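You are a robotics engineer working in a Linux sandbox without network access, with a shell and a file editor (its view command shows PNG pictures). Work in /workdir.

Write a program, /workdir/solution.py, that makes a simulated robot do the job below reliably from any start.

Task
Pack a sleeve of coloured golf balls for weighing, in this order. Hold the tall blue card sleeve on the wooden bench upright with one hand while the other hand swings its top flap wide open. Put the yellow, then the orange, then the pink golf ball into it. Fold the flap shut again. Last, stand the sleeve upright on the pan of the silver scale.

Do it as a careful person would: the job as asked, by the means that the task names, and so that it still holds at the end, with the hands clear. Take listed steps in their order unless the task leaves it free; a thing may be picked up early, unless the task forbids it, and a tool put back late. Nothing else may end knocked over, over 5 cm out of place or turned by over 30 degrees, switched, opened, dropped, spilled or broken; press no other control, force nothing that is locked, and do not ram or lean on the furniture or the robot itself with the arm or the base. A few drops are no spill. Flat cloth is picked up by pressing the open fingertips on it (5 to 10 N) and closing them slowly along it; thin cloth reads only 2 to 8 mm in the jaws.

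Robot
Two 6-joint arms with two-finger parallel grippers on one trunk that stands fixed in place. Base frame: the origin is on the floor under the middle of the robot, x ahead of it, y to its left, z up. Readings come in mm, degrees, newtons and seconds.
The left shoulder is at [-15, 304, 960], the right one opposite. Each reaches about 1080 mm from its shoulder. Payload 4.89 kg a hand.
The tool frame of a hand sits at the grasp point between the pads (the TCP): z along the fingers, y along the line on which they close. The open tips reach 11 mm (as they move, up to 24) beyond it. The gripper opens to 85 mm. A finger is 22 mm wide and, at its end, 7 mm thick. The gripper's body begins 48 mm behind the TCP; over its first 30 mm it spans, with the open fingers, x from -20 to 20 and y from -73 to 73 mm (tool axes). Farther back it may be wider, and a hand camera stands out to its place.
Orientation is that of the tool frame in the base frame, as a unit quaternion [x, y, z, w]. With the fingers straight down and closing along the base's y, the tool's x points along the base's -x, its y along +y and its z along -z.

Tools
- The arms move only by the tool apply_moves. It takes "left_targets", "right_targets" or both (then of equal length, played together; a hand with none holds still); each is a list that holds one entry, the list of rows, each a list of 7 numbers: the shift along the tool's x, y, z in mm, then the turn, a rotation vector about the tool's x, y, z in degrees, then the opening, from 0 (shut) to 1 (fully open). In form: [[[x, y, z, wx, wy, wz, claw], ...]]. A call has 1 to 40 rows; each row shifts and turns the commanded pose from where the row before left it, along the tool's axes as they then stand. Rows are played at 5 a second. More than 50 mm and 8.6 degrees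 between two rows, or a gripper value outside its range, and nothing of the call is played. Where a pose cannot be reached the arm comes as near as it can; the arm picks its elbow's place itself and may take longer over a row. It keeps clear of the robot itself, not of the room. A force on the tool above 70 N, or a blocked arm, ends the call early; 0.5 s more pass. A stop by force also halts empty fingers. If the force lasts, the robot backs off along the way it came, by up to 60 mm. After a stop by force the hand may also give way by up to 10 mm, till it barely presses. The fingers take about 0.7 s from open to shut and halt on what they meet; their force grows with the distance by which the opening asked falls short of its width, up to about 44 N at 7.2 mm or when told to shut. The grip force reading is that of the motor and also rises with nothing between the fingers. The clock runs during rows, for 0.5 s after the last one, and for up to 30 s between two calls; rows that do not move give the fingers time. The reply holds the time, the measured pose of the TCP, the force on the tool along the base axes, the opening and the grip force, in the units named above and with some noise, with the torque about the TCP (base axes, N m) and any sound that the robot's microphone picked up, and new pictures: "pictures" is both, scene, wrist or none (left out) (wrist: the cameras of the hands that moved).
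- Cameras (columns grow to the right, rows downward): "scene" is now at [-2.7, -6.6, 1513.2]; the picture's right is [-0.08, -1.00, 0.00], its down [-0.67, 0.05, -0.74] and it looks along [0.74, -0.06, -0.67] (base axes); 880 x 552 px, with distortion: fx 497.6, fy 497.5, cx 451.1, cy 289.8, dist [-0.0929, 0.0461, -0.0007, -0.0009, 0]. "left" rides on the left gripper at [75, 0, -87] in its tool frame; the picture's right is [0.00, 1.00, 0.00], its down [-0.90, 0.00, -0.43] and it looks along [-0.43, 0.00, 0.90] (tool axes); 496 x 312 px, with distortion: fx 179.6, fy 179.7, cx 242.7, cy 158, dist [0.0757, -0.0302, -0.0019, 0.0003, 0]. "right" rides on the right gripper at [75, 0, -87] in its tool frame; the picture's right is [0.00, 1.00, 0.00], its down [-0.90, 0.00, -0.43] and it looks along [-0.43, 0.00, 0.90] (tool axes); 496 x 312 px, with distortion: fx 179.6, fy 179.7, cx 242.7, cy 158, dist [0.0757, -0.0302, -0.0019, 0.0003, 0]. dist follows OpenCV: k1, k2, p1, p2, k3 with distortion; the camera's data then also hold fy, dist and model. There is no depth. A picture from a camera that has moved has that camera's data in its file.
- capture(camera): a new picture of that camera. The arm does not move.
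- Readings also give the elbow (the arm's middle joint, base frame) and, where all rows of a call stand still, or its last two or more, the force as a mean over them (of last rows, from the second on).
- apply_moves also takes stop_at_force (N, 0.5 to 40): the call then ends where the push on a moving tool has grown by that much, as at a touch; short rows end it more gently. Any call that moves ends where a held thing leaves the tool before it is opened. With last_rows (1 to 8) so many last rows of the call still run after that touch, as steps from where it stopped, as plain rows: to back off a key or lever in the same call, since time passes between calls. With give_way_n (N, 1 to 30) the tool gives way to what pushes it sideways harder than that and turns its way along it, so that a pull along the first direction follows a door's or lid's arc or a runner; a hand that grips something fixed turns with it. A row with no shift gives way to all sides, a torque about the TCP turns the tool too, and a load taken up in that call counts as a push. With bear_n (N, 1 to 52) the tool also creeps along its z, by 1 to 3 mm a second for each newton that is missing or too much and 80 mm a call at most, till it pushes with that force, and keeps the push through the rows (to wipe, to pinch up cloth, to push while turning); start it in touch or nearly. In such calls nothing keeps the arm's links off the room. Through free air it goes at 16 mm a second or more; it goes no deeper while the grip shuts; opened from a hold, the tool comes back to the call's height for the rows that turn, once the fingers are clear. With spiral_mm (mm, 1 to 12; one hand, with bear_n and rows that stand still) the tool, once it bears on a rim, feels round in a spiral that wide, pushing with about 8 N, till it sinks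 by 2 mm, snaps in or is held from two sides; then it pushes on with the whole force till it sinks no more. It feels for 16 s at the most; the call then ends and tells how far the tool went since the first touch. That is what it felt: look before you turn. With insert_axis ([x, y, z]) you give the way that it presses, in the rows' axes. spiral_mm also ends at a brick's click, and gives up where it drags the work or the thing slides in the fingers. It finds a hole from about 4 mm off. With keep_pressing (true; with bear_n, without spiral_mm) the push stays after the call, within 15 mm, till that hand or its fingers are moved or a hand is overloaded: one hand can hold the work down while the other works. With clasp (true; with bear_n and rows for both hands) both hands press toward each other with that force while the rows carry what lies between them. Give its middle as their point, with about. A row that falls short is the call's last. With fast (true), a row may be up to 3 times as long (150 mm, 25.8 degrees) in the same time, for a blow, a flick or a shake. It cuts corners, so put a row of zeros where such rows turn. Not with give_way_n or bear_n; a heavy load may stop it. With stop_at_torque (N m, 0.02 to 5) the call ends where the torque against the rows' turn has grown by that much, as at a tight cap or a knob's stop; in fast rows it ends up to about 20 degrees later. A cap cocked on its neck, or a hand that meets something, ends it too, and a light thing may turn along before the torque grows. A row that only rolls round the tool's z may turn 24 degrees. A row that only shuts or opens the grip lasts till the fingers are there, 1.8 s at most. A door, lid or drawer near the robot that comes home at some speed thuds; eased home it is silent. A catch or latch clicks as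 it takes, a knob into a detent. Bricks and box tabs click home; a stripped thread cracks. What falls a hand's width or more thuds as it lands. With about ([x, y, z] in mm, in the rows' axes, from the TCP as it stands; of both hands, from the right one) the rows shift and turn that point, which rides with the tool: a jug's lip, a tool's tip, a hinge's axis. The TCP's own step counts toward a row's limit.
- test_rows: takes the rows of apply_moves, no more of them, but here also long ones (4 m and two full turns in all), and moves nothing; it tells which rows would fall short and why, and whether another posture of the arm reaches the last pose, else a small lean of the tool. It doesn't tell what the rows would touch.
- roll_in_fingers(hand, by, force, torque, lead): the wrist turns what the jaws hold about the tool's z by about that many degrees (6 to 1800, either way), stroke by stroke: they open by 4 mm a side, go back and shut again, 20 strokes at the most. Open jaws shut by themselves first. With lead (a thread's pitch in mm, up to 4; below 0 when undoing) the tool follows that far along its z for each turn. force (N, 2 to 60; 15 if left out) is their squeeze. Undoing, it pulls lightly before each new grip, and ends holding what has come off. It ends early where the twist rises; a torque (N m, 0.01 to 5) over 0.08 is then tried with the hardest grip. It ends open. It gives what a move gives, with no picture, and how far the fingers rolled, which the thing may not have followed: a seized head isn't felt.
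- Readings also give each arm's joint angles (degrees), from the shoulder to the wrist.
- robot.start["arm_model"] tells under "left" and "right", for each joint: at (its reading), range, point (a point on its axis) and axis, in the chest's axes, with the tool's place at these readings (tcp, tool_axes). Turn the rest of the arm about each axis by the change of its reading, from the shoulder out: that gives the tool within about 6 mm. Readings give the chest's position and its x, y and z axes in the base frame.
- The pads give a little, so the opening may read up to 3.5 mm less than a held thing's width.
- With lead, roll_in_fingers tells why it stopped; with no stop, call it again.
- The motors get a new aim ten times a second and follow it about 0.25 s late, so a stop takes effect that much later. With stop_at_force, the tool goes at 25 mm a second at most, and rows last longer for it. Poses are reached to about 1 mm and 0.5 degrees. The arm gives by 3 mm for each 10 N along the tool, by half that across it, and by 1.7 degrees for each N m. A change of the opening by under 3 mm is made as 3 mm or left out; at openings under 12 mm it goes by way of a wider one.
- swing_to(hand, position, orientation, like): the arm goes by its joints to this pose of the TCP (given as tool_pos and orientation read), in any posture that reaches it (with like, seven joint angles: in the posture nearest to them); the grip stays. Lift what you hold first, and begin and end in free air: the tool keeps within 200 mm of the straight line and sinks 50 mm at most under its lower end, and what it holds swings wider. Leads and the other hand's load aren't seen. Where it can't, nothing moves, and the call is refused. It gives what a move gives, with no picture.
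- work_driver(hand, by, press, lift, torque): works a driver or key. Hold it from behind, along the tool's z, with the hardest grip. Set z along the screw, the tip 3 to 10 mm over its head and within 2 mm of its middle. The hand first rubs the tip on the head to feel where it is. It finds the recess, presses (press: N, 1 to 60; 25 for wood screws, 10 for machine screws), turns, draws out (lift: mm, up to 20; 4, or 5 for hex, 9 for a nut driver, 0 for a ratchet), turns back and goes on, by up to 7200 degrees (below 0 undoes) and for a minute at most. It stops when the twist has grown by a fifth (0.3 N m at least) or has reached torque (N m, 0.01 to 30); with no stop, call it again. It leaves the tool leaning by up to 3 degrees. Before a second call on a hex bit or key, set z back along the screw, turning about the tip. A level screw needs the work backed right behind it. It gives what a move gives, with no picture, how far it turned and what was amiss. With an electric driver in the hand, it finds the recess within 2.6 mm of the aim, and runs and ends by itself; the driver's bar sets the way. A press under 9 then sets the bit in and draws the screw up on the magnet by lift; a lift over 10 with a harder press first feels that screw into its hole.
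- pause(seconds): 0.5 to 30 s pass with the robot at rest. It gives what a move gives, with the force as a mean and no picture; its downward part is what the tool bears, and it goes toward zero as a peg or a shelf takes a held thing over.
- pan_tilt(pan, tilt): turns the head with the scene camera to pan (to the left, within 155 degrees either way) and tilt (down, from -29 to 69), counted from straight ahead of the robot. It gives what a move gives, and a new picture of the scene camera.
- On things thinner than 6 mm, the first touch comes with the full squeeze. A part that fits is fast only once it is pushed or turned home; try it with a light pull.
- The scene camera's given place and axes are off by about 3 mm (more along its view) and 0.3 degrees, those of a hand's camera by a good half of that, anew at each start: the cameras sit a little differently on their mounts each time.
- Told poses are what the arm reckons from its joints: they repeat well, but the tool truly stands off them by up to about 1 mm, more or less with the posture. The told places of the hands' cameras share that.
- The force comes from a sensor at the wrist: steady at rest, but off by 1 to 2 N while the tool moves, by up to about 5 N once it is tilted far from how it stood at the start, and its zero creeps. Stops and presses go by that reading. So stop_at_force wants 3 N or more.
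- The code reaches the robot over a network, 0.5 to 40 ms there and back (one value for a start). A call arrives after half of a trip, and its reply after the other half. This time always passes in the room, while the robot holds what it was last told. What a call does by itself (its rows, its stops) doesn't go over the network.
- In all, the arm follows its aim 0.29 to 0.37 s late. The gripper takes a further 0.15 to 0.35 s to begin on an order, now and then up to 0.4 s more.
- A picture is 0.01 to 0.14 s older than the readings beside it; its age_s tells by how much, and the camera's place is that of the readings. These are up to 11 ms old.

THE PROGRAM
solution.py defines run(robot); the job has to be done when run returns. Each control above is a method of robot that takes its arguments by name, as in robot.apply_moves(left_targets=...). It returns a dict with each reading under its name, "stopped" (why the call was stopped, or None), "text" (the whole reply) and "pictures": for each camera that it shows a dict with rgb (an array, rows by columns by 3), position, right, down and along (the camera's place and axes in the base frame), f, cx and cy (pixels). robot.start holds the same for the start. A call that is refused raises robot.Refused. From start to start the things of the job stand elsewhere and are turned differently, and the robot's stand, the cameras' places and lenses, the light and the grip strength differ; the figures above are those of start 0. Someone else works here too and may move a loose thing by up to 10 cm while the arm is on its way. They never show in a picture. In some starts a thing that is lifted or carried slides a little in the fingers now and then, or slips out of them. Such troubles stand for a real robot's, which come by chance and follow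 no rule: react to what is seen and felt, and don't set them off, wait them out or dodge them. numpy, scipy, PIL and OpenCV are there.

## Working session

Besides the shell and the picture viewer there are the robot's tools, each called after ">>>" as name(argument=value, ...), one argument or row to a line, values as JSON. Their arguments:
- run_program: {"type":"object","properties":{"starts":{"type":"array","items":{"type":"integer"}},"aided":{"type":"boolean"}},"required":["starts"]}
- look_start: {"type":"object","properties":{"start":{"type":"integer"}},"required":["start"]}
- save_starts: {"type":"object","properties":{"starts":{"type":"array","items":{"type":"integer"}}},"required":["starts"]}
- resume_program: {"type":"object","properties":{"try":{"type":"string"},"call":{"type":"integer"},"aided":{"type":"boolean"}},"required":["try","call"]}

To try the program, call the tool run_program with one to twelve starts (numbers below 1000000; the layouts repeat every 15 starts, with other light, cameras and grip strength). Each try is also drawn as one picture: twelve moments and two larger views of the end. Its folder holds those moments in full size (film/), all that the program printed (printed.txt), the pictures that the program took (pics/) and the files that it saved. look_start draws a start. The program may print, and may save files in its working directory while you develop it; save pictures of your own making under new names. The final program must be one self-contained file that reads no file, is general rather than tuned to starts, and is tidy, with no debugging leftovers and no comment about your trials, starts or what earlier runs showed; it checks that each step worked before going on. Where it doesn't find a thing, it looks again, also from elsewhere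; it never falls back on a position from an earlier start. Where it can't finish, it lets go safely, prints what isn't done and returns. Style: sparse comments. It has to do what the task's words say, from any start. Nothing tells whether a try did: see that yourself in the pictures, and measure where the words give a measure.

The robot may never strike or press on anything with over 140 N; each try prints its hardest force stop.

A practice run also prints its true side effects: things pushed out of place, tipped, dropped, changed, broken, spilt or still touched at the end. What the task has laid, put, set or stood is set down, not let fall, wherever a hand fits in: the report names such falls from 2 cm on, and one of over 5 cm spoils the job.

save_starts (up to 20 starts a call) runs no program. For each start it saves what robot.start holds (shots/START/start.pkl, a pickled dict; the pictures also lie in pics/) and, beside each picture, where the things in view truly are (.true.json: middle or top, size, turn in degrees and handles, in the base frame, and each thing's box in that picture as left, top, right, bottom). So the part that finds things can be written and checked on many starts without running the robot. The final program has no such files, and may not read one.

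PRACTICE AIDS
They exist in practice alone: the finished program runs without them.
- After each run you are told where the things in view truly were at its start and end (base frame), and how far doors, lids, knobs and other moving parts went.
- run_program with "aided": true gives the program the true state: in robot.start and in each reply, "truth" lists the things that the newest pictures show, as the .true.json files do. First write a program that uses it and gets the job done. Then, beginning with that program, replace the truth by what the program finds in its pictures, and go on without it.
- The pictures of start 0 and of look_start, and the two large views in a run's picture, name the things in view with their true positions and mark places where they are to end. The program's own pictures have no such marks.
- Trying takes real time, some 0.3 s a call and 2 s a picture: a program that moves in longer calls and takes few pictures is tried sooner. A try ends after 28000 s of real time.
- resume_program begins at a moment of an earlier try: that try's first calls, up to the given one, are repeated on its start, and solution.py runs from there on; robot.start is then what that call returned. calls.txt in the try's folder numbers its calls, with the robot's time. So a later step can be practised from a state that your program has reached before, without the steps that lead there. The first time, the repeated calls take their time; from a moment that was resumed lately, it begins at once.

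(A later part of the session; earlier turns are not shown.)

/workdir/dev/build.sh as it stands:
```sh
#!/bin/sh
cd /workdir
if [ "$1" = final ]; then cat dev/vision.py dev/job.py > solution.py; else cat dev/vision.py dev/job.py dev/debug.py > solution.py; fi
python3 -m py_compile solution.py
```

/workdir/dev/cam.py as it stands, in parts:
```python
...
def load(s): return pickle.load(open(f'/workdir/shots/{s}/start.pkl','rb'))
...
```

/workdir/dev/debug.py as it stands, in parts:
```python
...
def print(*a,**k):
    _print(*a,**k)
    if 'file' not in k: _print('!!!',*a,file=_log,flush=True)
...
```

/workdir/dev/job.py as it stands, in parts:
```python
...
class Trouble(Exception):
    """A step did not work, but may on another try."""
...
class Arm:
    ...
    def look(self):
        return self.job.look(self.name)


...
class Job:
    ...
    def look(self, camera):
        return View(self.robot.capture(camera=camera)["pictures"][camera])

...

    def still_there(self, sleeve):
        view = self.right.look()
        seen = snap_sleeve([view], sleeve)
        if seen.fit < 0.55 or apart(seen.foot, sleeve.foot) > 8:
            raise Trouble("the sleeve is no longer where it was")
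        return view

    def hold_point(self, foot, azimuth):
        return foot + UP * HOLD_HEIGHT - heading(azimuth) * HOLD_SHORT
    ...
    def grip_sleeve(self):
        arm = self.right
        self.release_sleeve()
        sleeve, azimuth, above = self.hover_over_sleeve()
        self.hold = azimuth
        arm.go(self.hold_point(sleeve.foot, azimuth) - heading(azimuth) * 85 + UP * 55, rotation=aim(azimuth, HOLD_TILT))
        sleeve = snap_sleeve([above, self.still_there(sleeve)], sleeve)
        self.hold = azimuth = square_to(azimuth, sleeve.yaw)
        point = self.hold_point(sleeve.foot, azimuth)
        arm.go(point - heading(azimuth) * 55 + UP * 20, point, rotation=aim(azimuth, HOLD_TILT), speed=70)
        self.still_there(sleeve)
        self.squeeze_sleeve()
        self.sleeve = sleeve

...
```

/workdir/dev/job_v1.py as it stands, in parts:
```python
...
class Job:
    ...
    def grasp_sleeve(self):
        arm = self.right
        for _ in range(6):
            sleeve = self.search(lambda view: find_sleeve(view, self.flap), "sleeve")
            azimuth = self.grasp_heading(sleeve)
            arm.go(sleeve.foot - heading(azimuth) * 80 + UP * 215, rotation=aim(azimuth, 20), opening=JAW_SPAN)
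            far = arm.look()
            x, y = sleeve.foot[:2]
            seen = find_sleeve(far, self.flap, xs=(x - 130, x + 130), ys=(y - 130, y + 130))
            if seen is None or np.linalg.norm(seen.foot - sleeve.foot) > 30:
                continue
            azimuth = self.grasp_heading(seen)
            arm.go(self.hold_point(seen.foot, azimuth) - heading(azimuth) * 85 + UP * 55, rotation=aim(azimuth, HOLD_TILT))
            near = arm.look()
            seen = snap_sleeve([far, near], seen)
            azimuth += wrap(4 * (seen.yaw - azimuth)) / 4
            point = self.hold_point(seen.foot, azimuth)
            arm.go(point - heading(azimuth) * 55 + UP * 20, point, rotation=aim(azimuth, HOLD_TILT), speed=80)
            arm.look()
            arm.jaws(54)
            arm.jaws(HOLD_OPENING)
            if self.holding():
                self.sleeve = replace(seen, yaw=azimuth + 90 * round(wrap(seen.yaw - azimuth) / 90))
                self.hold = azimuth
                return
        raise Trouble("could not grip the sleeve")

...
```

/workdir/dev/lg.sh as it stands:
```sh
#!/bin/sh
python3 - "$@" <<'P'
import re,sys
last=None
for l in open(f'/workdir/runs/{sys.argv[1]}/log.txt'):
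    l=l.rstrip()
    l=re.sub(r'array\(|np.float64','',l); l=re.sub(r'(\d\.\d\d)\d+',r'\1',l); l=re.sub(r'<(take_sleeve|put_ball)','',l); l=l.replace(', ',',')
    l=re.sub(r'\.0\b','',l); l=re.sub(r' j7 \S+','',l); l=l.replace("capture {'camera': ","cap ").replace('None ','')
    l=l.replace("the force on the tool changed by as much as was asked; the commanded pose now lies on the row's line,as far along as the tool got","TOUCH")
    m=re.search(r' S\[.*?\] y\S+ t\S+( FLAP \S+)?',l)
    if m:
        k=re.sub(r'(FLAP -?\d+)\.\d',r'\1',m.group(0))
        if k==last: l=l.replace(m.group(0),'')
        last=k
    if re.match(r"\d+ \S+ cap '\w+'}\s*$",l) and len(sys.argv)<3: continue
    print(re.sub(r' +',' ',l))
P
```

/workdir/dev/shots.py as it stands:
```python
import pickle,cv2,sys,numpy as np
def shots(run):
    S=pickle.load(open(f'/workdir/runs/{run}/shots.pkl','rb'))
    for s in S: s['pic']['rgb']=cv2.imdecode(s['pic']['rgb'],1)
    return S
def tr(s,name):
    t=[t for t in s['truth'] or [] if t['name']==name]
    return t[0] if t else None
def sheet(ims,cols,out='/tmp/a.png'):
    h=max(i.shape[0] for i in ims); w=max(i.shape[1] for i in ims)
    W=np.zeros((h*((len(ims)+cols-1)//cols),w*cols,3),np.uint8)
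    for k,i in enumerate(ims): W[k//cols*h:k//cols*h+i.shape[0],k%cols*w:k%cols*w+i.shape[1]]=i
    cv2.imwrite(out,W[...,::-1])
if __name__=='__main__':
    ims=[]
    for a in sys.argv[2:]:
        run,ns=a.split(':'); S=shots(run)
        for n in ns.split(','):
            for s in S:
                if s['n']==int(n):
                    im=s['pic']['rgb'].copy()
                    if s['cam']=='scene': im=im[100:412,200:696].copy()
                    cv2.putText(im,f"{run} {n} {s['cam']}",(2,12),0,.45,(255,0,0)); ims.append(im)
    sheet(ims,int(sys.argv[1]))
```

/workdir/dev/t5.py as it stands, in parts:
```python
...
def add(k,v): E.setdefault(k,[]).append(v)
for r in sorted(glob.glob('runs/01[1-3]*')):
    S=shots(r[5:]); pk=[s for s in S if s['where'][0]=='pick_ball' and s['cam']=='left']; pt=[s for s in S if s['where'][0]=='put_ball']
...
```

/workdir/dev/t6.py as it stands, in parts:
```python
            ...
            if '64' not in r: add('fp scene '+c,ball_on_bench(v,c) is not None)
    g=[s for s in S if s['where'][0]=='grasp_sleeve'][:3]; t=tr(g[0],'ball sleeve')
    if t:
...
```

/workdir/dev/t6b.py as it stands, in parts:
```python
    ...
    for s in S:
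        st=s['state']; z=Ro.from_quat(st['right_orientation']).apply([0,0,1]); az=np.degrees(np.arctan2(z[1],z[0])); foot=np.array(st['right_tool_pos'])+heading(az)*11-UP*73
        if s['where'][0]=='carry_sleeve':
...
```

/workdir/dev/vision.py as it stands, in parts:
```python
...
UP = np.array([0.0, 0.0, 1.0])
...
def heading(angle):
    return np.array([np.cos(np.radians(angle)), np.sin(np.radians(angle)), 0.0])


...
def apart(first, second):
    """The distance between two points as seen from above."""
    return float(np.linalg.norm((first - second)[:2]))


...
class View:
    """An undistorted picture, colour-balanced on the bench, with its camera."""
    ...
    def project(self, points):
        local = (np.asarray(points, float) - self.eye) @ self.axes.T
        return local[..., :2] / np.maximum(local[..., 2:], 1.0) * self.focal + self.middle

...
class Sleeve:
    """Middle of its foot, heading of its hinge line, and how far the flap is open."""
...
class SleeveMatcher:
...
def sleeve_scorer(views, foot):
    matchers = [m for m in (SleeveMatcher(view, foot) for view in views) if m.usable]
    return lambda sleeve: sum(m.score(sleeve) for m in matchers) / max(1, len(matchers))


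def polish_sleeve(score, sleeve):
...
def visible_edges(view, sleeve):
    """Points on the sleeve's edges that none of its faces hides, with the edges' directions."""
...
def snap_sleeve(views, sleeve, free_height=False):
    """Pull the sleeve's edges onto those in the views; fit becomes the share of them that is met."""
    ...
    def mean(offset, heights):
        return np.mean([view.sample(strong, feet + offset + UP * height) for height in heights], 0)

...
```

>>> run_program(
  starts=[64,1006,1007,1011,1015,1017,1018,1019],
  aided=true,
)

```text
start 64: the program ran to its end; ended at 167 s after 110 calls; force stops 0; side effects: none; picture: runs/025_start64/film.png
truly, at the start (base frame, mm): ball sleeve middle [592.0, -391.0, 966.0], turned 36.0 degrees; sleeve end flap middle [594.0, -394.0, 1052.0], turned to 44.8 degrees (shut 0.0, open 150.0); golf ball middle [619.0, 78.0, 935.0], turned -100.0 degrees; golf ball middle [619.0, 180.0, 935.0], turned -110.0 degrees; golf ball middle [619.0, 283.0, 935.0], turned -79.0 degrees; kitchen scale pan top [708.0, -120.0, 918.0], turned -90.0 degrees
truly, at the end (base frame, mm): ball sleeve middle [712.0, -113.0, 984.0], turned 60.0 degrees; sleeve end flap middle [708.0, -112.0, 1051.0], turned to -0.0 degrees (shut 0.0, open 150.0); kitchen scale pan top [708.0, -120.0, 918.0], turned -90.0 degrees; kitchen scale tare button middle [604.0, -175.0, 919.0], slid to -0.0 (shut 0.0, open 2.0); kitchen scale middle [690.0, -120.0, 909.0], turned -90.0 degrees; ink pad middle [795.0, -275.0, 908.0], turned -90.0 degrees; rubber stamp middle [770.0, -380.0, 939.0], turned -99.0 degrees; label printer power button middle [890.0, -49.0, 983.0], slid to -0.0 (shut 0.0, open 2.0); sphere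 case hook middle [603.0, 494.0, 930.0], turned to 0.0 degrees (shut 0.0, open 60.0); tester lever middle [725.0, 630.0, 1183.0], turned to -0.0 degrees (shut 0.0, open 55.0); marker pen middle [930.0, -250.0, 909.0], turned 102.0 degrees; sphere case lid middle [648.0, 460.0, 957.0], turned to -0.0 degrees (shut 0.0, open 110.0); golf ball middle [721.0, 78.0, 935.0], turned -112.0 degrees; reference sphere case middle [650.0, 460.0, 915.0], turned 90.0 degrees; golf ball middle [670.0, 129.0, 935.0], turned -107.0 degrees; label printer middle [980.0, -20.0, 965.0], turned -94.0 degrees
truly, parts that move: sleeve end flap turns from 0 (shut) to 150 (open) degrees: 44.8 at the start, -0 to 150 on the way, -0 at the end; sphere case hook turns from 0 (shut) to 60 (open) degrees: 0 at the start, 0 to 0 on the way, 0 at the end; tester lever turns from 0 (shut) to 55 (open) degrees: -0 at the start, -0 to -0 on the way, -0 at the end; sphere case lid turns from 0 (shut) to 110 (open) degrees: -0 at the start, -0 to -0 on the way, -0 at the end; kitchen scale tare button slides from 0 (shut) to 2 (open) mm: -0 at the start, -0 to -0 on the way, -0 at the end; right test bench drawer slides from 0 (shut) to 415 (open) mm: 0 at the start, 0 to 0 on the way, 0 at the end; label printer power button slides from 0 (shut) to 2 (open) mm: -0 at the start, -0 to -0 on the way, -0 at the end; left test bench drawer slides from 0 (shut) to 415 (open) mm: 0 at the start, 0 to 0 on the way, 0 at the end

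start 1006: the program ran to its end; ended at 193 s after 126 calls; force stops 0; side effects: none; picture: runs/025_start1006/film.png
truly, at the start (base frame, mm): ball sleeve middle [634.0, -296.0, 966.0], turned -49.0 degrees; sleeve end flap middle [631.0, -298.0, 1052.0], turned to 44.8 degrees (shut 0.0, open 150.0); golf ball middle [619.0, 128.0, 935.0], turned -100.0 degrees; golf ball middle [619.0, 230.0, 935.0], turned -110.0 degrees; golf ball middle [619.0, 333.0, 935.0], turned -79.0 degrees; kitchen scale pan top [708.0, -70.0, 918.0], turned -90.0 degrees; kitchen scale tare button middle [604.0, -125.0, 919.0], slid to -0.0 (shut 0.0, open 2.0); golf ball middle [670.0, 179.0, 935.0], turned -107.0 degrees
truly, at the end (base frame, mm): ball sleeve middle [716.0, -65.0, 984.0], turned 60.0 degrees; sleeve end flap middle [712.0, -63.0, 1051.0], turned to -0.0 degrees (shut 0.0, open 150.0); kitchen scale pan top [708.0, -70.0, 918.0], turned -90.0 degrees; kitchen scale tare button middle [604.0, -125.0, 919.0], slid to -0.0 (shut 0.0, open 2.0); kitchen scale middle [690.0, -70.0, 909.0], turned -90.0 degrees; ink pad middle [795.0, -225.0, 908.0], turned -90.0 degrees; rubber stamp middle [770.0, -330.0, 939.0], turned -99.0 degrees; label printer power button middle [890.0, 1.0, 983.0], slid to -0.0 (shut 0.0, open 2.0); marker pen middle [930.0, -200.0, 909.0], turned 102.0 degrees; sphere case hook middle [603.0, 544.0, 930.0], turned to 0.0 degrees (shut 0.0, open 60.0); sphere case lid middle [648.0, 510.0, 957.0], turned to -0.0 degrees (shut 0.0, open 110.0); golf ball middle [721.0, 128.0, 935.0], turned -112.0 degrees; tester lever middle [725.0, 680.0, 1183.0], turned to -0.0 degrees (shut 0.0, open 55.0); reference sphere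 case middle [650.0, 510.0, 915.0], turned 90.0 degrees; golf ball middle [670.0, 179.0, 935.0], turned -107.0 degrees; label printer middle [980.0, 30.0, 965.0], turned -94.0 degrees
truly, parts that move: sleeve end flap turns from 0 (shut) to 150 (open) degrees: 44.8 at the start, -0 to 150 on the way, -0 at the end; kitchen scale tare button slides from 0 (shut) to 2 (open) mm: -0 at the start, -0 to -0 on the way, -0 at the end; sphere case hook turns from 0 (shut) to 60 (open) degrees: 0 at the start, 0 to 0 on the way, 0 at the end; sphere case lid turns from 0 (shut) to 110 (open) degrees: -0 at the start, -0 to -0 on the way, -0 at the end; tester lever turns from 0 (shut) to 55 (open) degrees: -0 at the start, -0 to -0 on the way, -0 at the end; right test bench drawer slides from 0 (shut) to 415 (open) mm: 0 at the start, 0 to 0 on the way, 0 at the end; label printer power button slides from 0 (shut) to 2 (open) mm: -0 at the start, -0 to -0 on the way, -0 at the end; left test bench drawer slides from 0 (shut) to 415 (open) mm: 0 at the start, 0 to 0 on the way, 0 at the end

start 1007: the program ran to its end; ended at 199 s after 126 calls; force stops 0; side effects: none; picture: runs/025_start1007/film.png
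truly, at the start (base frame, mm): ball sleeve middle [589.0, -266.0, 966.0], turned 87.0 degrees; sleeve end flap middle [593.0, -266.0, 1052.0], turned to 44.8 degrees (shut 0.0, open 150.0); golf ball middle [619.0, 78.0, 935.0], turned -100.0 degrees; golf ball middle [619.0, 180.0, 935.0], turned -110.0 degrees; golf ball middle [619.0, 283.0, 935.0], turned -79.0 degrees; kitchen scale pan top [708.0, -120.0, 918.0], turned -90.0 degrees; golf ball middle [670.0, 129.0, 935.0], turned -107.0 degrees; golf ball middle [670.0, 232.0, 935.0], turned -82.0 degrees; blue sample tray middle [670.0, 180.0, 910.0], turned 90.0 degrees; golf ball middle [721.0, 78.0, 935.0], turned -112.0 degrees
truly, at the end (base frame, mm): ball sleeve middle [699.0, -125.0, 984.0], turned -120.0 degrees; sleeve end flap middle [702.0, -126.0, 1051.0], turned to -0.0 degrees (shut 0.0, open 150.0); kitchen scale pan top [708.0, -120.0, 918.0], turned -90.0 degrees; kitchen scale tare button middle [604.0, -175.0, 919.0], slid to -0.0 (shut 0.0, open 2.0); kitchen scale middle [690.0, -120.0, 909.0], turned -90.0 degrees; ink pad middle [795.0, -275.0, 908.0], turned -90.0 degrees; rubber stamp middle [770.0, -380.0, 939.0], turned -99.0 degrees; label printer power button middle [890.0, -49.0, 983.0], slid to -0.0 (shut 0.0, open 2.0); sphere case hook middle [603.0, 494.0, 930.0], turned to 0.0 degrees (shut 0.0, open 60.0); tester lever middle [725.0, 630.0, 1183.0], turned to -0.0 degrees (shut 0.0, open 55.0); sphere case lid middle [648.0, 460.0, 957.0], turned to -0.0 degrees (shut 0.0, open 110.0); marker pen middle [930.0, -250.0, 909.0], turned 102.0 degrees; golf ball middle [721.0, 78.0, 935.0], turned -112.0 degrees; reference sphere case middle [650.0, 460.0, 915.0],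 turned 90.0 degrees; golf ball middle [670.0, 129.0, 935.0], turned -107.0 degrees; label printer middle [980.0, -20.0, 965.0], turned -94.0 degrees
truly, parts that move: sleeve end flap turns from 0 (shut) to 150 (open) degrees: 44.8 at the start, -0 to 150 on the way, -0 at the end; sphere case hook turns from 0 (shut) to 60 (open) degrees: 0 at the start, 0 to 0 on the way, 0 at the end; tester lever turns from 0 (shut) to 55 (open) degrees: -0 at the start, -0 to -0 on the way, -0 at the end; sphere case lid turns from 0 (shut) to 110 (open) degrees: -0 at the start, -0 to -0 on the way, -0 at the end; kitchen scale tare button slides from 0 (shut) to 2 (open) mm: -0 at the start, -0 to -0 on the way, -0 at the end; label printer power button slides from 0 (shut) to 2 (open) mm: -0 at the start, -0 to -0 on the way, -0 at the end; right test bench drawer slides from 0 (shut) to 415 (open) mm: 0 at the start, 0 to 0 on the way, 0 at the end; left test bench drawer slides from 0 (shut) to 415 (open) mm: 0 at the start, 0 to 0 on the way, 0 at the end

start 1011: the program ran to its end; ended at 193 s after 126 calls; force stops 0; side effects: none; picture: runs/025_start1011/film.png
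truly, at the start (base frame, mm): ball sleeve middle [640.0, -376.0, 966.0], turned 100.0 degrees; sleeve end flap middle [644.0, -375.0, 1052.0], turned to 44.8 degrees (shut 0.0, open 150.0); golf ball middle [619.0, 28.0, 935.0], turned -100.0 degrees; golf ball middle [619.0, 130.0, 935.0], turned -110.0 degrees; golf ball middle [619.0, 233.0, 935.0], turned -79.0 degrees; kitchen scale pan top [708.0, -170.0, 918.0], turned -90.0 degrees; golf ball middle [670.0, 79.0, 935.0], turned -107.0 degrees
truly, at the end (base frame, mm): ball sleeve middle [714.0, -172.0, 984.0], turned -120.0 degrees; sleeve end flap middle [717.0, -174.0, 1051.0], turned to -0.0 degrees (shut 0.0, open 150.0); kitchen scale pan top [708.0, -170.0, 918.0], turned -90.0 degrees; kitchen scale tare button middle [604.0, -225.0, 919.0], slid to -0.0 (shut 0.0, open 2.0); kitchen scale middle [690.0, -170.0, 909.0], turned -90.0 degrees; ink pad middle [795.0, -325.0, 908.0], turned -90.0 degrees; rubber stamp middle [770.0, -430.0, 939.0], turned -99.0 degrees; tester lever middle [725.0, 580.0, 1183.0], turned to -0.0 degrees (shut 0.0, open 55.0); label printer power button middle [891.0, -99.0, 983.0], slid to -0.0 (shut 0.0, open 2.0); sphere case hook middle [603.0, 444.0, 930.0], turned to 0.0 degrees (shut 0.0, open 60.0); marker pen middle [930.0, -300.0, 909.0], turned 102.0 degrees; sphere case lid middle [648.0, 410.0, 957.0], turned to -0.0 degrees (shut 0.0, open 110.0); golf ball middle [722.0, 28.0, 935.0], turned -112.0 degrees; reference sphere case middle [650.0, 410.0, 915.0], turned 90.0 degrees; golf ball middle [670.0, 79.0, 935.0], turned -107.0 degrees; tester ram middle [770.0, 630.0, 1058.0], slid to -0.0 (shut 0.0, open 34.0)
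truly, parts that move: sleeve end flap turns from 0 (shut) to 150 (open) degrees: 44.8 at the start, -0 to 150 on the way, -0 at the end; tester lever turns from 0 (shut) to 55 (open) degrees: -0 at the start, -0 to -0 on the way, -0 at the end; sphere case hook turns from 0 (shut) to 60 (open) degrees: 0 at the start, 0 to 0 on the way, 0 at the end; sphere case lid turns from 0 (shut) to 110 (open) degrees: -0 at the start, -0 to -0 on the way, -0 at the end; tester ram slides from 0 (shut) to 34 (open) mm: -0 at the start, -0 to -0 on the way, -0 at the end; kitchen scale tare button slides from 0 (shut) to 2 (open) mm: -0 at the start, -0 to -0 on the way, -0 at the end; right test bench drawer slides from 0 (shut) to 415 (open) mm: 0 at the start, 0 to 0 on the way, 0 at the end; label printer power button slides from 0 (shut) to 2 (open) mm: -0 at the start, -0 to -0 on the way, -0 at the end

start 1015: the program ran to its end; ended at 192 s after 126 calls; force stops 0; side effects: none; picture: runs/025_start1015/film.png
truly, at the start (base frame, mm): ball sleeve middle [698.0, -342.0, 966.0], turned 83.0 degrees; sleeve end flap middle [702.0, -342.0, 1052.0], turned to 44.8 degrees (shut 0.0, open 150.0); golf ball middle [669.0, 127.0, 935.0], turned -100.0 degrees; golf ball middle [669.0, 230.0, 935.0], turned -110.0 degrees; golf ball middle [669.0, 333.0, 935.0], turned -79.0 degrees; kitchen scale pan top [758.0, -70.0, 918.0], turned -90.0 degrees; kitchen scale tare button middle [654.0, -125.0, 919.0], slid to -0.0 (shut 0.0, open 2.0)
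truly, at the end (base frame, mm): ball sleeve middle [764.0, -65.0, 984.0], turned -120.0 degrees; sleeve end flap middle [767.0, -67.0, 1051.0], turned to -0.0 degrees (shut 0.0, open 150.0); kitchen scale pan top [758.0, -70.0, 918.0], turned -90.0 degrees; kitchen scale tare button middle [654.0, -125.0, 919.0], slid to -0.0 (shut 0.0, open 2.0); kitchen scale middle [740.0, -70.0, 909.0], turned -90.0 degrees; ink pad middle [845.0, -225.0, 908.0], turned -90.0 degrees; rubber stamp middle [820.0, -330.0, 939.0], turned -99.0 degrees; label printer power button middle [940.0, 0.0, 983.0], slid to -0.0 (shut 0.0, open 2.0); marker pen middle [980.0, -200.0, 909.0], turned 102.0 degrees; golf ball middle [773.0, 128.0, 935.0], turned -112.0 degrees; sphere case hook middle [653.0, 544.0, 930.0], turned to 0.0 degrees (shut 0.0, open 60.0); sphere case lid middle [698.0, 510.0, 957.0], turned to -0.0 degrees (shut 0.0, open 110.0); golf ball middle [722.0, 179.0, 935.0], turned -107.0 degrees; tester lever middle [775.0, 680.0, 1183.0], turned to -0.0 degrees (shut 0.0, open 55.0); reference sphere case middle [700.0, 510.0, 915.0], turned 90.0 degrees; label printer middle [1030.0, 29.0, 965.0], turned -94.0 degrees
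truly, parts that move: sleeve end flap turns from 0 (shut) to 150 (open) degrees: 44.8 at the start, -0 to 150 on the way, -0 at the end; kitchen scale tare button slides from 0 (shut) to 2 (open) mm: -0 at the start, -0 to -0 on the way, -0 at the end; sphere case hook turns from 0 (shut) to 60 (open) degrees: 0 at the start, 0 to 0 on the way, 0 at the end; sphere case lid turns from 0 (shut) to 110 (open) degrees: -0 at the start, -0 to -0 on the way, -0 at the end; tester lever turns from 0 (shut) to 55 (open) degrees: -0 at the start, -0 to -0 on the way, -0 at the end; right test bench drawer slides from 0 (shut) to 415 (open) mm: 0 at the start, 0 to 0 on the way, 0 at the end; label printer power button slides from 0 (shut) to 2 (open) mm: -0 at the start, -0 to -0 on the way, -0 at the end; left test bench drawer slides from 0 (shut) to 415 (open) mm: 0 at the start, 0 to 0 on the way, 0 at the end

start 1017: the program ran to its end; ended at 171 s after 110 calls; force stops 0; side effects: none; picture: runs/025_start1017/film.png
truly, at the start (base frame, mm): ball sleeve middle [720.0, -295.0, 966.0], turned 65.0 degrees; sleeve end flap middle [724.0, -297.0, 1052.0], turned to 44.8 degrees (shut 0.0, open 150.0); golf ball middle [719.0, 77.0, 935.0], turned -100.0 degrees; golf ball middle [719.0, 180.0, 935.0], turned -110.0 degrees; golf ball middle [719.0, 283.0, 935.0], turned -79.0 degrees; kitchen scale pan top [808.0, -120.0, 918.0], turned -90.0 degrees; kitchen scale tare button middle [704.0, -175.0, 919.0], slid to -0.0 (shut 0.0, open 2.0)
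truly, at the end (base frame, mm): ball sleeve middle [822.0, -119.0, 984.0], turned 60.0 degrees; sleeve end flap middle [819.0, -117.0, 1051.0], turned to -0.0 degrees (shut 0.0, open 150.0); kitchen scale pan top [808.0, -120.0, 918.0], turned -90.0 degrees; kitchen scale tare button middle [704.0, -175.0, 919.0], slid to -0.0 (shut 0.0, open 2.0); kitchen scale middle [790.0, -120.0, 909.0], turned -90.0 degrees; ink pad middle [895.0, -275.0, 908.0], turned -90.0 degrees; rubber stamp middle [870.0, -380.0, 939.0], turned -99.0 degrees; marker pen middle [1030.0, -250.0, 909.0], turned 102.0 degrees; golf ball middle [822.0, 77.0, 935.0], turned -112.0 degrees; golf ball middle [770.0, 129.0, 935.0], turned -107.0 degrees; sphere case hook middle [703.0, 494.0, 930.0], turned to 0.0 degrees (shut 0.0, open 60.0); label printer middle [1080.0, -21.0, 965.0], turned -94.0 degrees; sphere case lid middle [748.0, 460.0, 957.0], turned to -0.0 degrees (shut 0.0, open 110.0)
truly, parts that move: sleeve end flap turns from 0 (shut) to 150 (open) degrees: 44.8 at the start, -0 to 150 on the way, -0 at the end; kitchen scale tare button slides from 0 (shut) to 2 (open) mm: -0 at the start, -0 to -0 on the way, -0 at the end; sphere case hook turns from 0 (shut) to 60 (open) degrees: 0 at the start, 0 to 0 on the way, 0 at the end; sphere case lid turns from 0 (shut) to 110 (open) degrees: -0 at the start, -0 to -0 on the way, -0 at the end; right test bench drawer slides from 0 (shut) to 415 (open) mm: 0 at the start, 0 to 0 on the way, 0 at the end; label printer power button slides from 0 (shut) to 2 (open) mm: -0 at the start, -0 to -0 on the way, -0 at the end; left test bench drawer slides from 0 (shut) to 415 (open) mm: 0 at the start, 0 to 0 on the way, 0 at the end

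start 1018: the program ran to its end; ended at 83 s after 51 calls; force stops 0; side effects: none; picture: runs/025_start1018/film.png
truly, at the start (base frame, mm): ball sleeve middle [691.0, -265.0, 966.0], turned 98.0 degrees; sleeve end flap middle [695.0, -264.0, 1052.0], turned to 44.8 degrees (shut 0.0, open 150.0); golf ball middle [719.0, 77.0, 935.0], turned -100.0 degrees; golf ball middle [719.0, 180.0, 935.0], turned -110.0 degrees; golf ball middle [719.0, 283.0, 935.0], turned -79.0 degrees; kitchen scale pan top [808.0, -120.0, 918.0], turned -90.0 degrees; kitchen scale tare button middle [704.0, -175.0, 919.0], slid to -0.0 (shut 0.0, open 2.0)
truly, at the end (base frame, mm): ball sleeve middle [691.0, -265.0, 966.0], turned 98.0 degrees; sleeve end flap middle [695.0, -264.0, 1052.0], turned to 44.8 degrees (shut 0.0, open 150.0); golf ball middle [719.0, 77.0, 935.0], turned -100.0 degrees; golf ball middle [719.0, 180.0, 935.0], turned -110.0 degrees; golf ball middle [719.0, 283.0, 935.0], turned -79.0 degrees; kitchen scale pan top [808.0, -120.0, 918.0], turned -90.0 degrees; kitchen scale tare button middle [704.0, -175.0, 919.0], slid to -0.0 (shut 0.0, open 2.0); sphere case hook middle [703.0, 494.0, 930.0], turned to 0.0 degrees (shut 0.0, open 60.0); sphere case lid middle [748.0, 460.0, 957.0], turned to -0.0 degrees (shut 0.0, open 110.0)
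truly, parts that move: sleeve end flap turns from 0 (shut) to 150 (open) degrees: 44.8 at the start, 44.8 to 44.8 on the way, 44.8 at the end; kitchen scale tare button slides from 0 (shut) to 2 (open) mm: -0 at the start, -0 to -0 on the way, -0 at the end; sphere case hook turns from 0 (shut) to 60 (open) degrees: 0 at the start, 0 to 0 on the way, 0 at the end; sphere case lid turns from 0 (shut) to 110 (open) degrees: -0 at the start, -0 to -0 on the way, -0 at the end
the sleeve is no longer where it was
the sleeve is no longer where it was
the sleeve is no longer where it was
the sleeve is no longer where it was
the sleeve is no longer where it was
no luck in 5 tries; not done: hold the sleeve upright, swing the flap open, put in the yellow ball, put in the orange ball, put in the pink ball, fold the flap shut, stand the sleeve on the scale

start 1019: the program ran to its end; ended at 171 s after 110 calls; force stops 0; side effects: none; picture: runs/025_start1019/film.png
truly, at the start (base frame, mm): ball sleeve middle [654.0, -348.0, 966.0], turned 18.0 degrees; sleeve end flap middle [655.0, -352.0, 1052.0], turned to 44.8 degrees (shut 0.0, open 150.0); golf ball middle [719.0, 77.0, 935.0], turned -100.0 degrees; golf ball middle [719.0, 180.0, 935.0], turned -110.0 degrees; golf ball middle [719.0, 283.0, 935.0], turned -79.0 degrees; kitchen scale pan top [808.0, -120.0, 918.0], turned -90.0 degrees
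truly, at the end (base frame, mm): ball sleeve middle [809.0, -116.0, 984.0], turned 59.0 degrees; sleeve end flap middle [806.0, -114.0, 1051.0], turned to -0.0 degrees (shut 0.0, open 150.0); kitchen scale pan top [808.0, -120.0, 918.0], turned -90.0 degrees; kitchen scale tare button middle [704.0, -175.0, 919.0], slid to -0.0 (shut 0.0, open 2.0); kitchen scale middle [790.0, -120.0, 909.0], turned -90.0 degrees; ink pad middle [895.0, -275.0, 908.0], turned -90.0 degrees; rubber stamp middle [870.0, -380.0, 939.0], turned -99.0 degrees; label printer power button middle [990.0, -50.0, 983.0], slid to -0.0 (shut 0.0, open 2.0); marker pen middle [1030.0, -250.0, 909.0], turned 102.0 degrees; golf ball middle [822.0, 77.0, 935.0], turned -112.0 degrees; golf ball middle [770.0, 129.0, 935.0], turned -107.0 degrees; sphere case hook middle [703.0, 494.0, 930.0], turned to 0.0 degrees (shut 0.0, open 60.0); sphere case lid middle [748.0, 460.0, 957.0], turned to -0.0 degrees (shut 0.0, open 110.0); label printer middle [1080.0, -21.0, 965.0], turned -94.0 degrees
truly, parts that move: sleeve end flap turns from 0 (shut) to 150 (open) degrees: 44.8 at the start, -0 to 150 on the way, -0 at the end; sphere case hook turns from 0 (shut) to 60 (open) degrees: 0 at the start, 0 to 0 on the way, 0 at the end; sphere case lid turns from 0 (shut) to 110 (open) degrees: -0 at the start, -0 to -0 on the way, -0 at the end; kitchen scale tare button slides from 0 (shut) to 2 (open) mm: -0 at the start, -0 to -0 on the way, -0 at the end; right test bench drawer slides from 0 (shut) to 415 (open) mm: 0 at the start, 0 to 0 on the way, 0 at the end; label printer power button slides from 0 (shut) to 2 (open) mm: -0 at the start, -0 to -0 on the way, -0 at the end; left test bench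 drawer slides from 0 (shut) to 415 (open) mm: 0 at the start, 0 to 0 on the way, 0 at the end
```

```bash
cd /workdir; python3 dev/an.py 025; dev/lg.sh 025_start1018 | cut -c1-200 | head -22; python3 dev/shots.py 3 025_start1018:6,8,10
```

```text
025_start1006 46.1/10.9 46.3/10.0 46.3/9.9 flap 155.0 0.0 | 
025_start1007 47.3/17.9 47.3/17.4 46.8/13.5 flap 150.0 0.0 | 
025_start1011 46.4/7.9 46.4/10.1 46.4/8.6 flap 145.0 0.0 | 
025_start1015 46.0/12.2 46.0/13.3 46.0/12.8 flap 150.0 0.0 | 
025_start1017 46.5/8.2 45.9/9.9 flap 155.0 0.0 | 
025_start1018 flap | !!! the sleeve is no longer where it was | !!! the sleeve is no longer where it was | !!! the sleeve is no longer where it was | !!! the sleeve is no longer where it was | !!! the sleeve is no longer where it was | !!! no luck in 5 tries; not done: hold the sleeve upright, swing the flap open, put in the yellow ball, put in the orange ball, put in the pink ball, fold the flap shut, stand the sleeve on the scale
025_start1019 46.0/11.5 46.0/11.8 flap 155.0 5.0 | 
025_start64 46.0/15.8 46.0/15.5 flap 155.0 0.0 | 
1 3.3 park<survey left [399.5,469.8,1230.2] F[-0.1,-0.1,-0.2] w85.2/0 S[691,-265,966] y98 t0 FLAP 44.8 PAN [808,-120,918] B[719,77,935] B[719,180,935] B[719,283,935]
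2 4.5 search<survey pan_tilt {'pan': -5,'tilt': 42} 
 find_scale [] -> Scale(top=[ 796.,-114., 918.]),yaw=0)
3 6 search<survey pan_tilt {'pan': -5,'tilt': 42} 
 find_bench_edge [] -> 620
4 7.2 search<hover_over_sleeve pan_tilt {'pan': -5,'tilt': 42} 
 find_sleeve [] -> Sleeve(foot=[ 694.4,-260.6, 900. ]),yaw=(96.98),flap=45,fit=(0.91))
5 10.7 hover_over_sleeve<grip_sleeve right [614.5,-270.4,1115] F[0,0.3,0.1] w85.2/0.1 B[821,77,935]
 find_sleeve [] -> Sleeve(foot=[ 686.7,-264. , 900. ]),yaw=(98.14),flap=45,fit=(0.81))
7 13.4 grip_sleeve<bring_sleeve right [592,-277.7,1028.3] F[-0.9,-0.8,0.3] w85.2/0.1 
!!! the sleeve is no longer where it was
9 15.2 jaws<release_sleeve right [592.2,-277.8,1028.3] F[-1.3,-0.5,0.7] w54.4/0 
10 16.9 jaws<release_sleeve right [592.1,-277.8,1028.2] F[-1.4,-0.4,0.8] w85.2/0 
11 19.7 release_sleeve right [462.7,-296.2,1177.6] F[-0.4,-1.1,-0.4] w85.2/0 
12 20.7 search<survey pan_tilt {'pan': -5,'tilt': 42} 
 find_scale [] -> Scale(top=[ 792.,-114., 918.]),yaw=0)
13 22.3 search<survey pan_tilt {'pan': -5,'tilt': 42} 
 find_bench_edge [] -> 620
14 23.4 search<hover_over_sleeve pan_tilt {'pan': -5,'tilt': 42} 
 find_sleeve [] -> Sleeve(foot=[ 694.7,-260.6, 900. ]),yaw=(97.83),flap=45,fit=(0.88))
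15 26.5 hover_over_sleeve<grip_sleeve right [614.7,-271.5,1114.9] F[-0.6,-0.3,-0.2] w85.2/0 
 find_sleeve [] -> Sleeve(foot=[ 686.5,-264.1, 900. ]),yaw=(98.13),flap=45,fit=(0.83))
```

View /tmp/a.png

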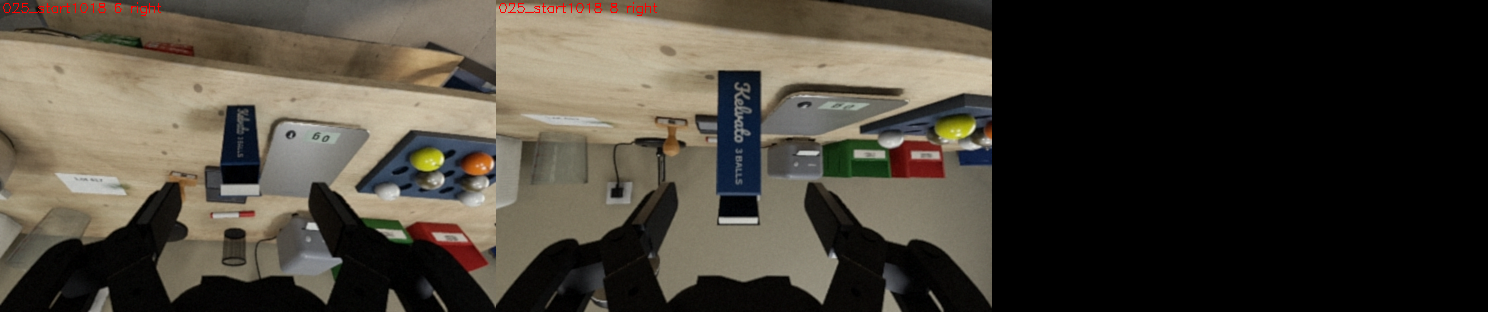

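```bash
cd /workdir; cat > dev/t8.py <<'E'
import sys,glob; sys.path.insert(0,'dev')
from shots import *
exec(open('dev/vision.py').read())
np.set_printoptions(precision=1,suppress=True,linewidth=200)
S=shots('025_start1018')
a,b=[View(s['pic']) for s in S if s['n'] in (6,8)]
t=tr(S[0],'ball sleeve'); true=Sleeve(np.array([*t['centre'][:2],900.]),t['yaw'])
est=Sleeve(np.array([686.7,-264,900]),98.14)
ims=[]
for nm,h in (('true',true),('est',est)):
  for vs,n in (([a],'above'),([b],'near'),([a,b],'both')):
    q=snap_sleeve(vs,h); sc=sleeve_scorer(vs,h.foot); p=polish_sleeve(sc,h); r=snap_sleeve(vs,p)
    print(nm,n,q.foot-true.foot,round(q.yaw,1),round(q.fit,2),'score',round(sc(h),2),'polish',p.foot-true.foot,round(p.fit,2),'then',r.foot-true.foot,round(r.fit,2))
for v in (a,b):
    c=v.project(true.foot+UP*75).astype(int); Z=3
    im=cv2.resize(np.clip(v.rgb,0,255).astype(np.uint8),None,fx=Z,fy=Z,interpolation=cv2.INTER_CUBIC)
    for p in v.project(visible_edges(v,true)[0]): cv2.circle(im,tuple(((p+.5)*Z).astype(int)),1,(255,0,0),-1)
    ims.append(im[(c[1]-95)*Z:(c[1]+95)*Z,(c[0]-60)*Z:(c[0]+60)*Z])
sheet(ims,2)
E
python3 dev/t8.py
```

```text
true above [-4.3  1.   0. ] 98.1 0.96 score 0.66 polish [-3.9  1.1  0. ] 0.74 then [-4.3  1.   0. ] 0.95
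true near [8.  2.3 0. ] 97.6 0.9 score 0.78 polish [5.1 1.9 0. ] 0.83 then [8.1 2.3 0. ] 0.89
true both [-4.   0.8  0. ] 97.9 0.87 score 0.72 polish [-3.1  0.8  0. ] 0.77 then [-4.   0.8  0. ] 0.87
est above [-4.3  1.   0. ] 98.0 0.95 score 0.72 polish [-3.8  1.1  0. ] 0.73 then [-4.3  1.   0. ] 0.96
est near [8.1 2.3 0. ] 97.6 0.9 score 0.76 polish [4.8 1.8 0. ] 0.81 then [8.1 2.3 0. ] 0.9
est both [-3.9  0.8  0. ] 97.7 0.86 score 0.74 polish [-3.7  0.7  0. ] 0.75 then [-3.9  0.8  0. ] 0.87
```

View /tmp/a.png

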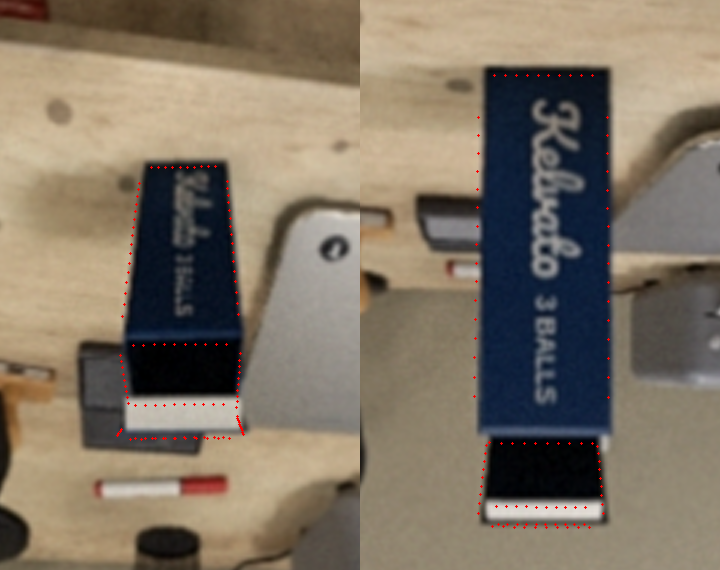

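```bash
cd /workdir; cat > dev/t9.py <<'E'
import sys,glob; sys.path.insert(0,'dev')
from shots import *
exec(open('dev/vision.py').read())
np.set_printoptions(precision=2,suppress=True,linewidth=200)
E={}
def add(k,v): E.setdefault(k,[]).append(v)
rng=np.random.default_rng(0)
for r in sorted(glob.glob('runs/01[1-3]*')+glob.glob('runs/02[45]*')):
    S=shots(r[5:])
    g=[s for s in S if s['where'][0]=='grasp_sleeve'][1:3]+[s for s in S if s['where'][0]=='still_there'][:4]
    for k,s in enumerate(g):
        t=tr(s,'ball sleeve') or tr([x for x in S if x['n']<s['n'] and tr(x,'ball sleeve')][-1],'ball sleeve')
        true=Sleeve(np.array([*t['centre'][:2],900.]),t['yaw']); v=View(s['pic'])
        nm='near' if s['state']['right_tool_pos'][2]>1000 else 'close'
        for d in (4,20,30,50,80):
            for a in range(0,360,45):
                h=replace(true,foot=true.foot+heading(true.yaw+a)*d); q=snap_sleeve([v],h,True)
                add((nm,d),(q.fit,apart(q.foot,h.foot),abs(q.foot[2]-900),sleeve_scorer([v],q.foot)(q)))
for k,v in E.items():
    v=np.array(v)
    if k[1]==4: print(k,len(v),np.percentile(v,[0,1,5,50,95,100],axis=0).T)
    else: print(k,[round(np.mean((v[:,0]>f)&(v[:,1]<s)),3) for f,s in ((.5,15),(.55,12),(.55,15),(.6,15),(.65,15))])
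E
python3 dev/t9.py
```

```text
('near', 4) 272 [[0.68 0.77 0.89 0.97 1.   1.  ]
 [0.97 1.23 1.87 4.54 7.08 9.24]
 [0.01 0.01 0.12 1.01 2.64 4.05]
 [0.43 0.43 0.43 0.75 0.86 0.92]]
('near', 20) [np.float64(0.129), np.float64(0.033), np.float64(0.051), np.float64(0.037), np.float64(0.022)]
('near', 30) [np.float64(0.07), np.float64(0.04), np.float64(0.055), np.float64(0.029), np.float64(0.011)]
('near', 50) [np.float64(0.107), np.float64(0.062), np.float64(0.066), np.float64(0.029), np.float64(0.0)]
('near', 80) [np.float64(0.062), np.float64(0.033), np.float64(0.04), np.float64(0.029), np.float64(0.007)]
('close', 4) 240 [[ 0.31  0.47  0.64  0.9   0.95  0.95]
 [ 0.39  0.91  1.65  4.37  9.99 17.27]
 [ 0.01  0.02  0.03  0.98  6.17 11.18]
 [ 0.05  0.1   0.18  0.5   0.72  0.77]]
('close', 20) [np.float64(0.071), np.float64(0.029), np.float64(0.038), np.float64(0.025), np.float64(0.021)]
('close', 30) [np.float64(0.0), np.float64(0.0), np.float64(0.0), np.float64(0.0), np.float64(0.0)]
('close', 50) [np.float64(0.175), np.float64(0.162), np.float64(0.167), np.float64(0.138), np.float64(0.058)]
('close', 80) [np.float64(0.025), np.float64(0.017), np.float64(0.025), np.float64(0.021), np.float64(0.008)]
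```

```bash
cd /workdir; sed -i 's/q=snap_sleeve(\[v\],h,True)/q=snap_sleeve([v],h,False)/; s/round(np.mean((v\[:,0\]>f)&(v\[:,1\]<s)),3)/float(round(np.mean((v[:,0]>f)\&(v[:,1]<s)),3))/; s/((.5,15),(.55,12),(.55,15),(.6,15),(.65,15))/((.45,20),(.5,20),(.55,20),(.6,20),(.65,20))/' dev/t9.py; python3 dev/t9.py
```

```text
('near', 4) 272 [[ 0.62  0.69  0.76  0.9   0.99  1.  ]
 [ 0.08  0.85  1.9   4.87 11.24 12.74]
 [ 0.    0.    0.    0.    0.    0.  ]
 [ 0.42  0.42  0.44  0.73  0.9   0.9 ]]
('near', 20) [0.279, 0.206, 0.173, 0.158, 0.136]
('near', 30) [0.085, 0.037, 0.022, 0.011, 0.0]
('near', 50) [0.176, 0.085, 0.037, 0.026, 0.004]
('near', 80) [0.151, 0.07, 0.04, 0.015, 0.004]
('close', 4) 240 [[ 0.31  0.33  0.62  0.88  0.93  0.95]
 [ 0.59  0.66  1.44  4.51  8.38 10.92]
 [ 0.    0.    0.    0.    0.    0.  ]
 [ 0.12  0.16  0.22  0.52  0.72  0.76]]
('close', 20) [0.175, 0.071, 0.025, 0.017, 0.012]
('close', 30) [0.017, 0.008, 0.0, 0.0, 0.0]
('close', 50) [0.233, 0.167, 0.15, 0.117, 0.075]
('close', 80) [0.025, 0.025, 0.021, 0.017, 0.008]
```

```bash
cd /workdir; python3 - <<'E'
s=open('dev/job.py').read()
s=s.replace('''    def still_there(self, sleeve):
        view = self.right.look()
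        seen = snap_sleeve([view], sleeve)
        if seen.fit < 0.55 or apart(seen.foot, sleeve.foot) > 8:
            raise Trouble("the sleeve is no longer where it was")
        return view

''','')
s=s.replace('''        sleeve = snap_sleeve([above, self.still_there(sleeve)], sleeve)
''','''        near = arm.look()
        seen = snap_sleeve([near], sleeve, free_height=True)
        if seen.fit < 0.6 or apart(seen.foot, sleeve.foot) > 15:
            raise Trouble("the sleeve is no longer where it was")
        sleeve = snap_sleeve([above, near], sleeve)
''')
s=s.replace('''        self.still_there(sleeve)
''','')
open('dev/job.py','w').write(s)
E
dev/build.sh; dev/lg.sh 025_start1007 | cut -c1-200 | sed -n '9,45p'
```

```text
 find_sleeve [] -> Sleeve(foot=[ 595.8,-266.9, 900. ]),yaw=(86.26),flap=45,fit=(0.86))
7 12.8 grip_sleeve<bring_sleeve right [500.6,-260.3,1028.2] F[-1.5,2.3,0.3] w85.2/0 B[670,129,935]
9 15.6 grip_sleeve<bring_sleeve right [584.9,-266.4,972.7] F[-1.7,1.4,-0.4] w85.2/0.1 
11 17.3 jaws<squeeze_sleeve right [584.9,-266.4,972.6] F[-1.8,1.3,-0.7] w54.1/0.1 
12 18.8 jaws<squeeze_sleeve right [584.9,-266.4,972.7] F[-1.5,1.6,-0.5] w47.3/17.9 S[589,-267,967] y87 t0 FLAP 44.8
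13 19.9 lift_sleeve<bring_sleeve right [585.1,-266.7,982.8] F[-1.5,1,-0.6] w47.3/17.4 S[589,-267,977] y87 t0 FLAP 44.8
14 lift_sleeve<bring_sleeve cap 'right'} S[590,-267,977] y87 t0 FLAP 44.8
 foot_level [] -> 912
15 25 shift_sleeve<bring_sleeve right [571.6,-271.2,983.2] F[-0.9,0,-1.8] w46.8/17.3 S[571,-267,977] y-172 t0 FLAP 44.7
16 27.1 touch<stand_sleeve right [571.9,-271.3,972.4] F[-0.3,0.6,-1] w46.8/16.3 ["stopped in row 8 (right hand): TOUCH"] S[571,-267,967] y-172 t0 FLAP 44.7
17 28.5 jaws<release_sleeve right [571.9,-271.3,972.4] F[-0.8,0.5,-1.7] w54.4/0 S[571,-267,966] y-172 t0 FLAP 44.6
18 30.2 jaws<release_sleeve right [571.9,-271.3,972.5] F[-0.3,0.8,-1.7] w85.2/0.1 
19 33 release_sleeve right [589.8,-400,1123] F[0.2,1.2,-2] w85.2/0 
20 34.1 search<hover_over_sleeve pan_tilt {'pan': -5,'tilt': 42} 
 find_sleeve [] -> Sleeve(foot=[ 566. ,-266.7, 900. ]),yaw=(-172.57),flap=45,fit=(0.90))
21 38.6 hover_over_sleeve<grip_sleeve right [486.1,-276.9,1115] F[-0.3,0,0.1] w85.2/0 
 find_sleeve [] -> Sleeve(foot=[ 578.1,-266.8, 900. ]),yaw=(-171.54),flap=45,fit=(0.93))
23 41.3 grip_sleeve<bring_sleeve right [483.1,-281.2,1028.2] F[-1.1,1,-0.1] w85.2/0.3 
25 44.1 grip_sleeve<bring_sleeve right [566.7,-268.5,972.3] F[-1.9,1.9,-0.5] w85.2/0 
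27 45.8 jaws<squeeze_sleeve right [566.7,-268.5,972.3] F[-1.7,1.5,0.6] w54.4/0.1 
28 47.3 jaws<squeeze_sleeve right [566.6,-268.5,972.4] F[-1.8,1.6,0.8] w47.3/17.4 S[571,-268,967] y-171 t0 FLAP 44.5
29 48.3 lift_sleeve<bring_sleeve right [567.1,-268.5,982.2] F[-0.9,1.3,-0.8] w47.3/17 S[571,-268,976] y-171 t0 FLAP 44.5
 foot_level [] -> 912
31 52.9 shift_sleeve<bring_sleeve right [571.5,-271.9,982.8] F[-0.6,0.6,-1.2] w46.8/16.8 S[571,-267,977] y-82 t0 FLAP 44.4
32 54.9 touch<stand_sleeve right [571.8,-271.7,972.5] F[-0.5,0,-0.9] w46.8/17.1 ["stopped in row 7 (right hand): TOUCH"] S[571,-267,967] y-82 t0 FLAP 44.4
33 56.1 jaws right [571.9,-271.7,972.5] F[0.2,0.6,-1.5] w54.4/0.1 S[570,-267,966] y-82 t0 FLAP 44.4
34 57.1 take_sleeve right [570.9,-271.8,972.4] F[0.3,0.1,-1.6] w54.4/0.1 
35 58.6 jaws<squeeze_sleeve right [570.9,-271.9,972.5] F[-0.6,0.3,-1.9] w46.8/13.5 S[570,-267,967] y-82 t0 FLAP 44.4
36 62.7 view_sleeve<measure_sleeve left [551.9,-132.5,1092.8] F[-0.6,-1.1,-1.5] w85.2/0 
38 64.2 view_sleeve<measure_sleeve left [567.4,-236.4,1118.1] F[-0.3,-1.5,-1.8] w85.2/0.1 
40 67.4 open_flap left [608.1,-248.6,1110.3] F[-1,-1.5,-1.6] w0/31.8 
41 74.1 open_flap left [530.5,-258.7,1069.6] F[1.4,-1.9,-0.9] w0/31.2 S[570,-267,967] y-82 t0 FLAP 150
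42 75.9 open_flap left [560.2,-222.4,1119.3] F[0,-1.4,-1.3] w0/31.3 
43 77.4 view_sleeve<open_flap left [552.2,-139.9,1093.6] F[0,-1.2,-0.8] w84.8/0.2 S[570,-266,967] y-82 t0 FLAP 150
45 78.9 view_sleeve<open_flap left [567.1,-243.3,1117.7] F[-0.3,-1.8,-2.1] w84.8/0.1 S[570,-267,967] y-82 t0 FLAP 150
 flap_angle [] -> 150
47 80.1 search<pick_ball pan_tilt {'pan': -5,'tilt': 42} 
```

```bash
cd /workdir; cat > dev/t10.py <<'E'
import sys,glob; sys.path.insert(0,'dev')
from shots import *
import pickle
np.set_printoptions(precision=1,suppress=True,linewidth=200)
h=np.array([np.cos(np.radians(98)),np.sin(np.radians(98))]); n=np.array([-h[1],h[0]])
for r in sorted(sum([glob.glob('runs/'+a+'*') for a in sys.argv[1:]],[])):
    S=pickle.load(open(r+'/shots.pkl','rb')); out=[]
    for s in S:
        t=tr(s,'ball sleeve')
        if s['where'][0]=='ball_on_top' and t:
            e=np.array(s['state']['left_tool_pos'][:2])-10*h-t['centre'][:2]; out.append((e@h,e@n,(np.array(t['centre'][:2])-s['state']['right_tool_pos'][:2])@h))
    if out: print(r,np.mean(out,0))
E
python3 dev/t10.py 024 025
```

```text
runs/024_start0 [-2.2  0.1 11.1]
runs/025_start1006 [ 0.3  0.1 12.5]
runs/025_start1007 [-2.2  0.2  5.9]
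runs/025_start1011 [ 1.7 -0.2  9.2]
runs/025_start1015 [-1.6  0.1 12.3]
runs/025_start1017 [-2.2 -0.3 11. ]
runs/025_start1019 [-2.7 -0.6 13.7]
runs/025_start64 [-2.7  0.2 11.1]
```

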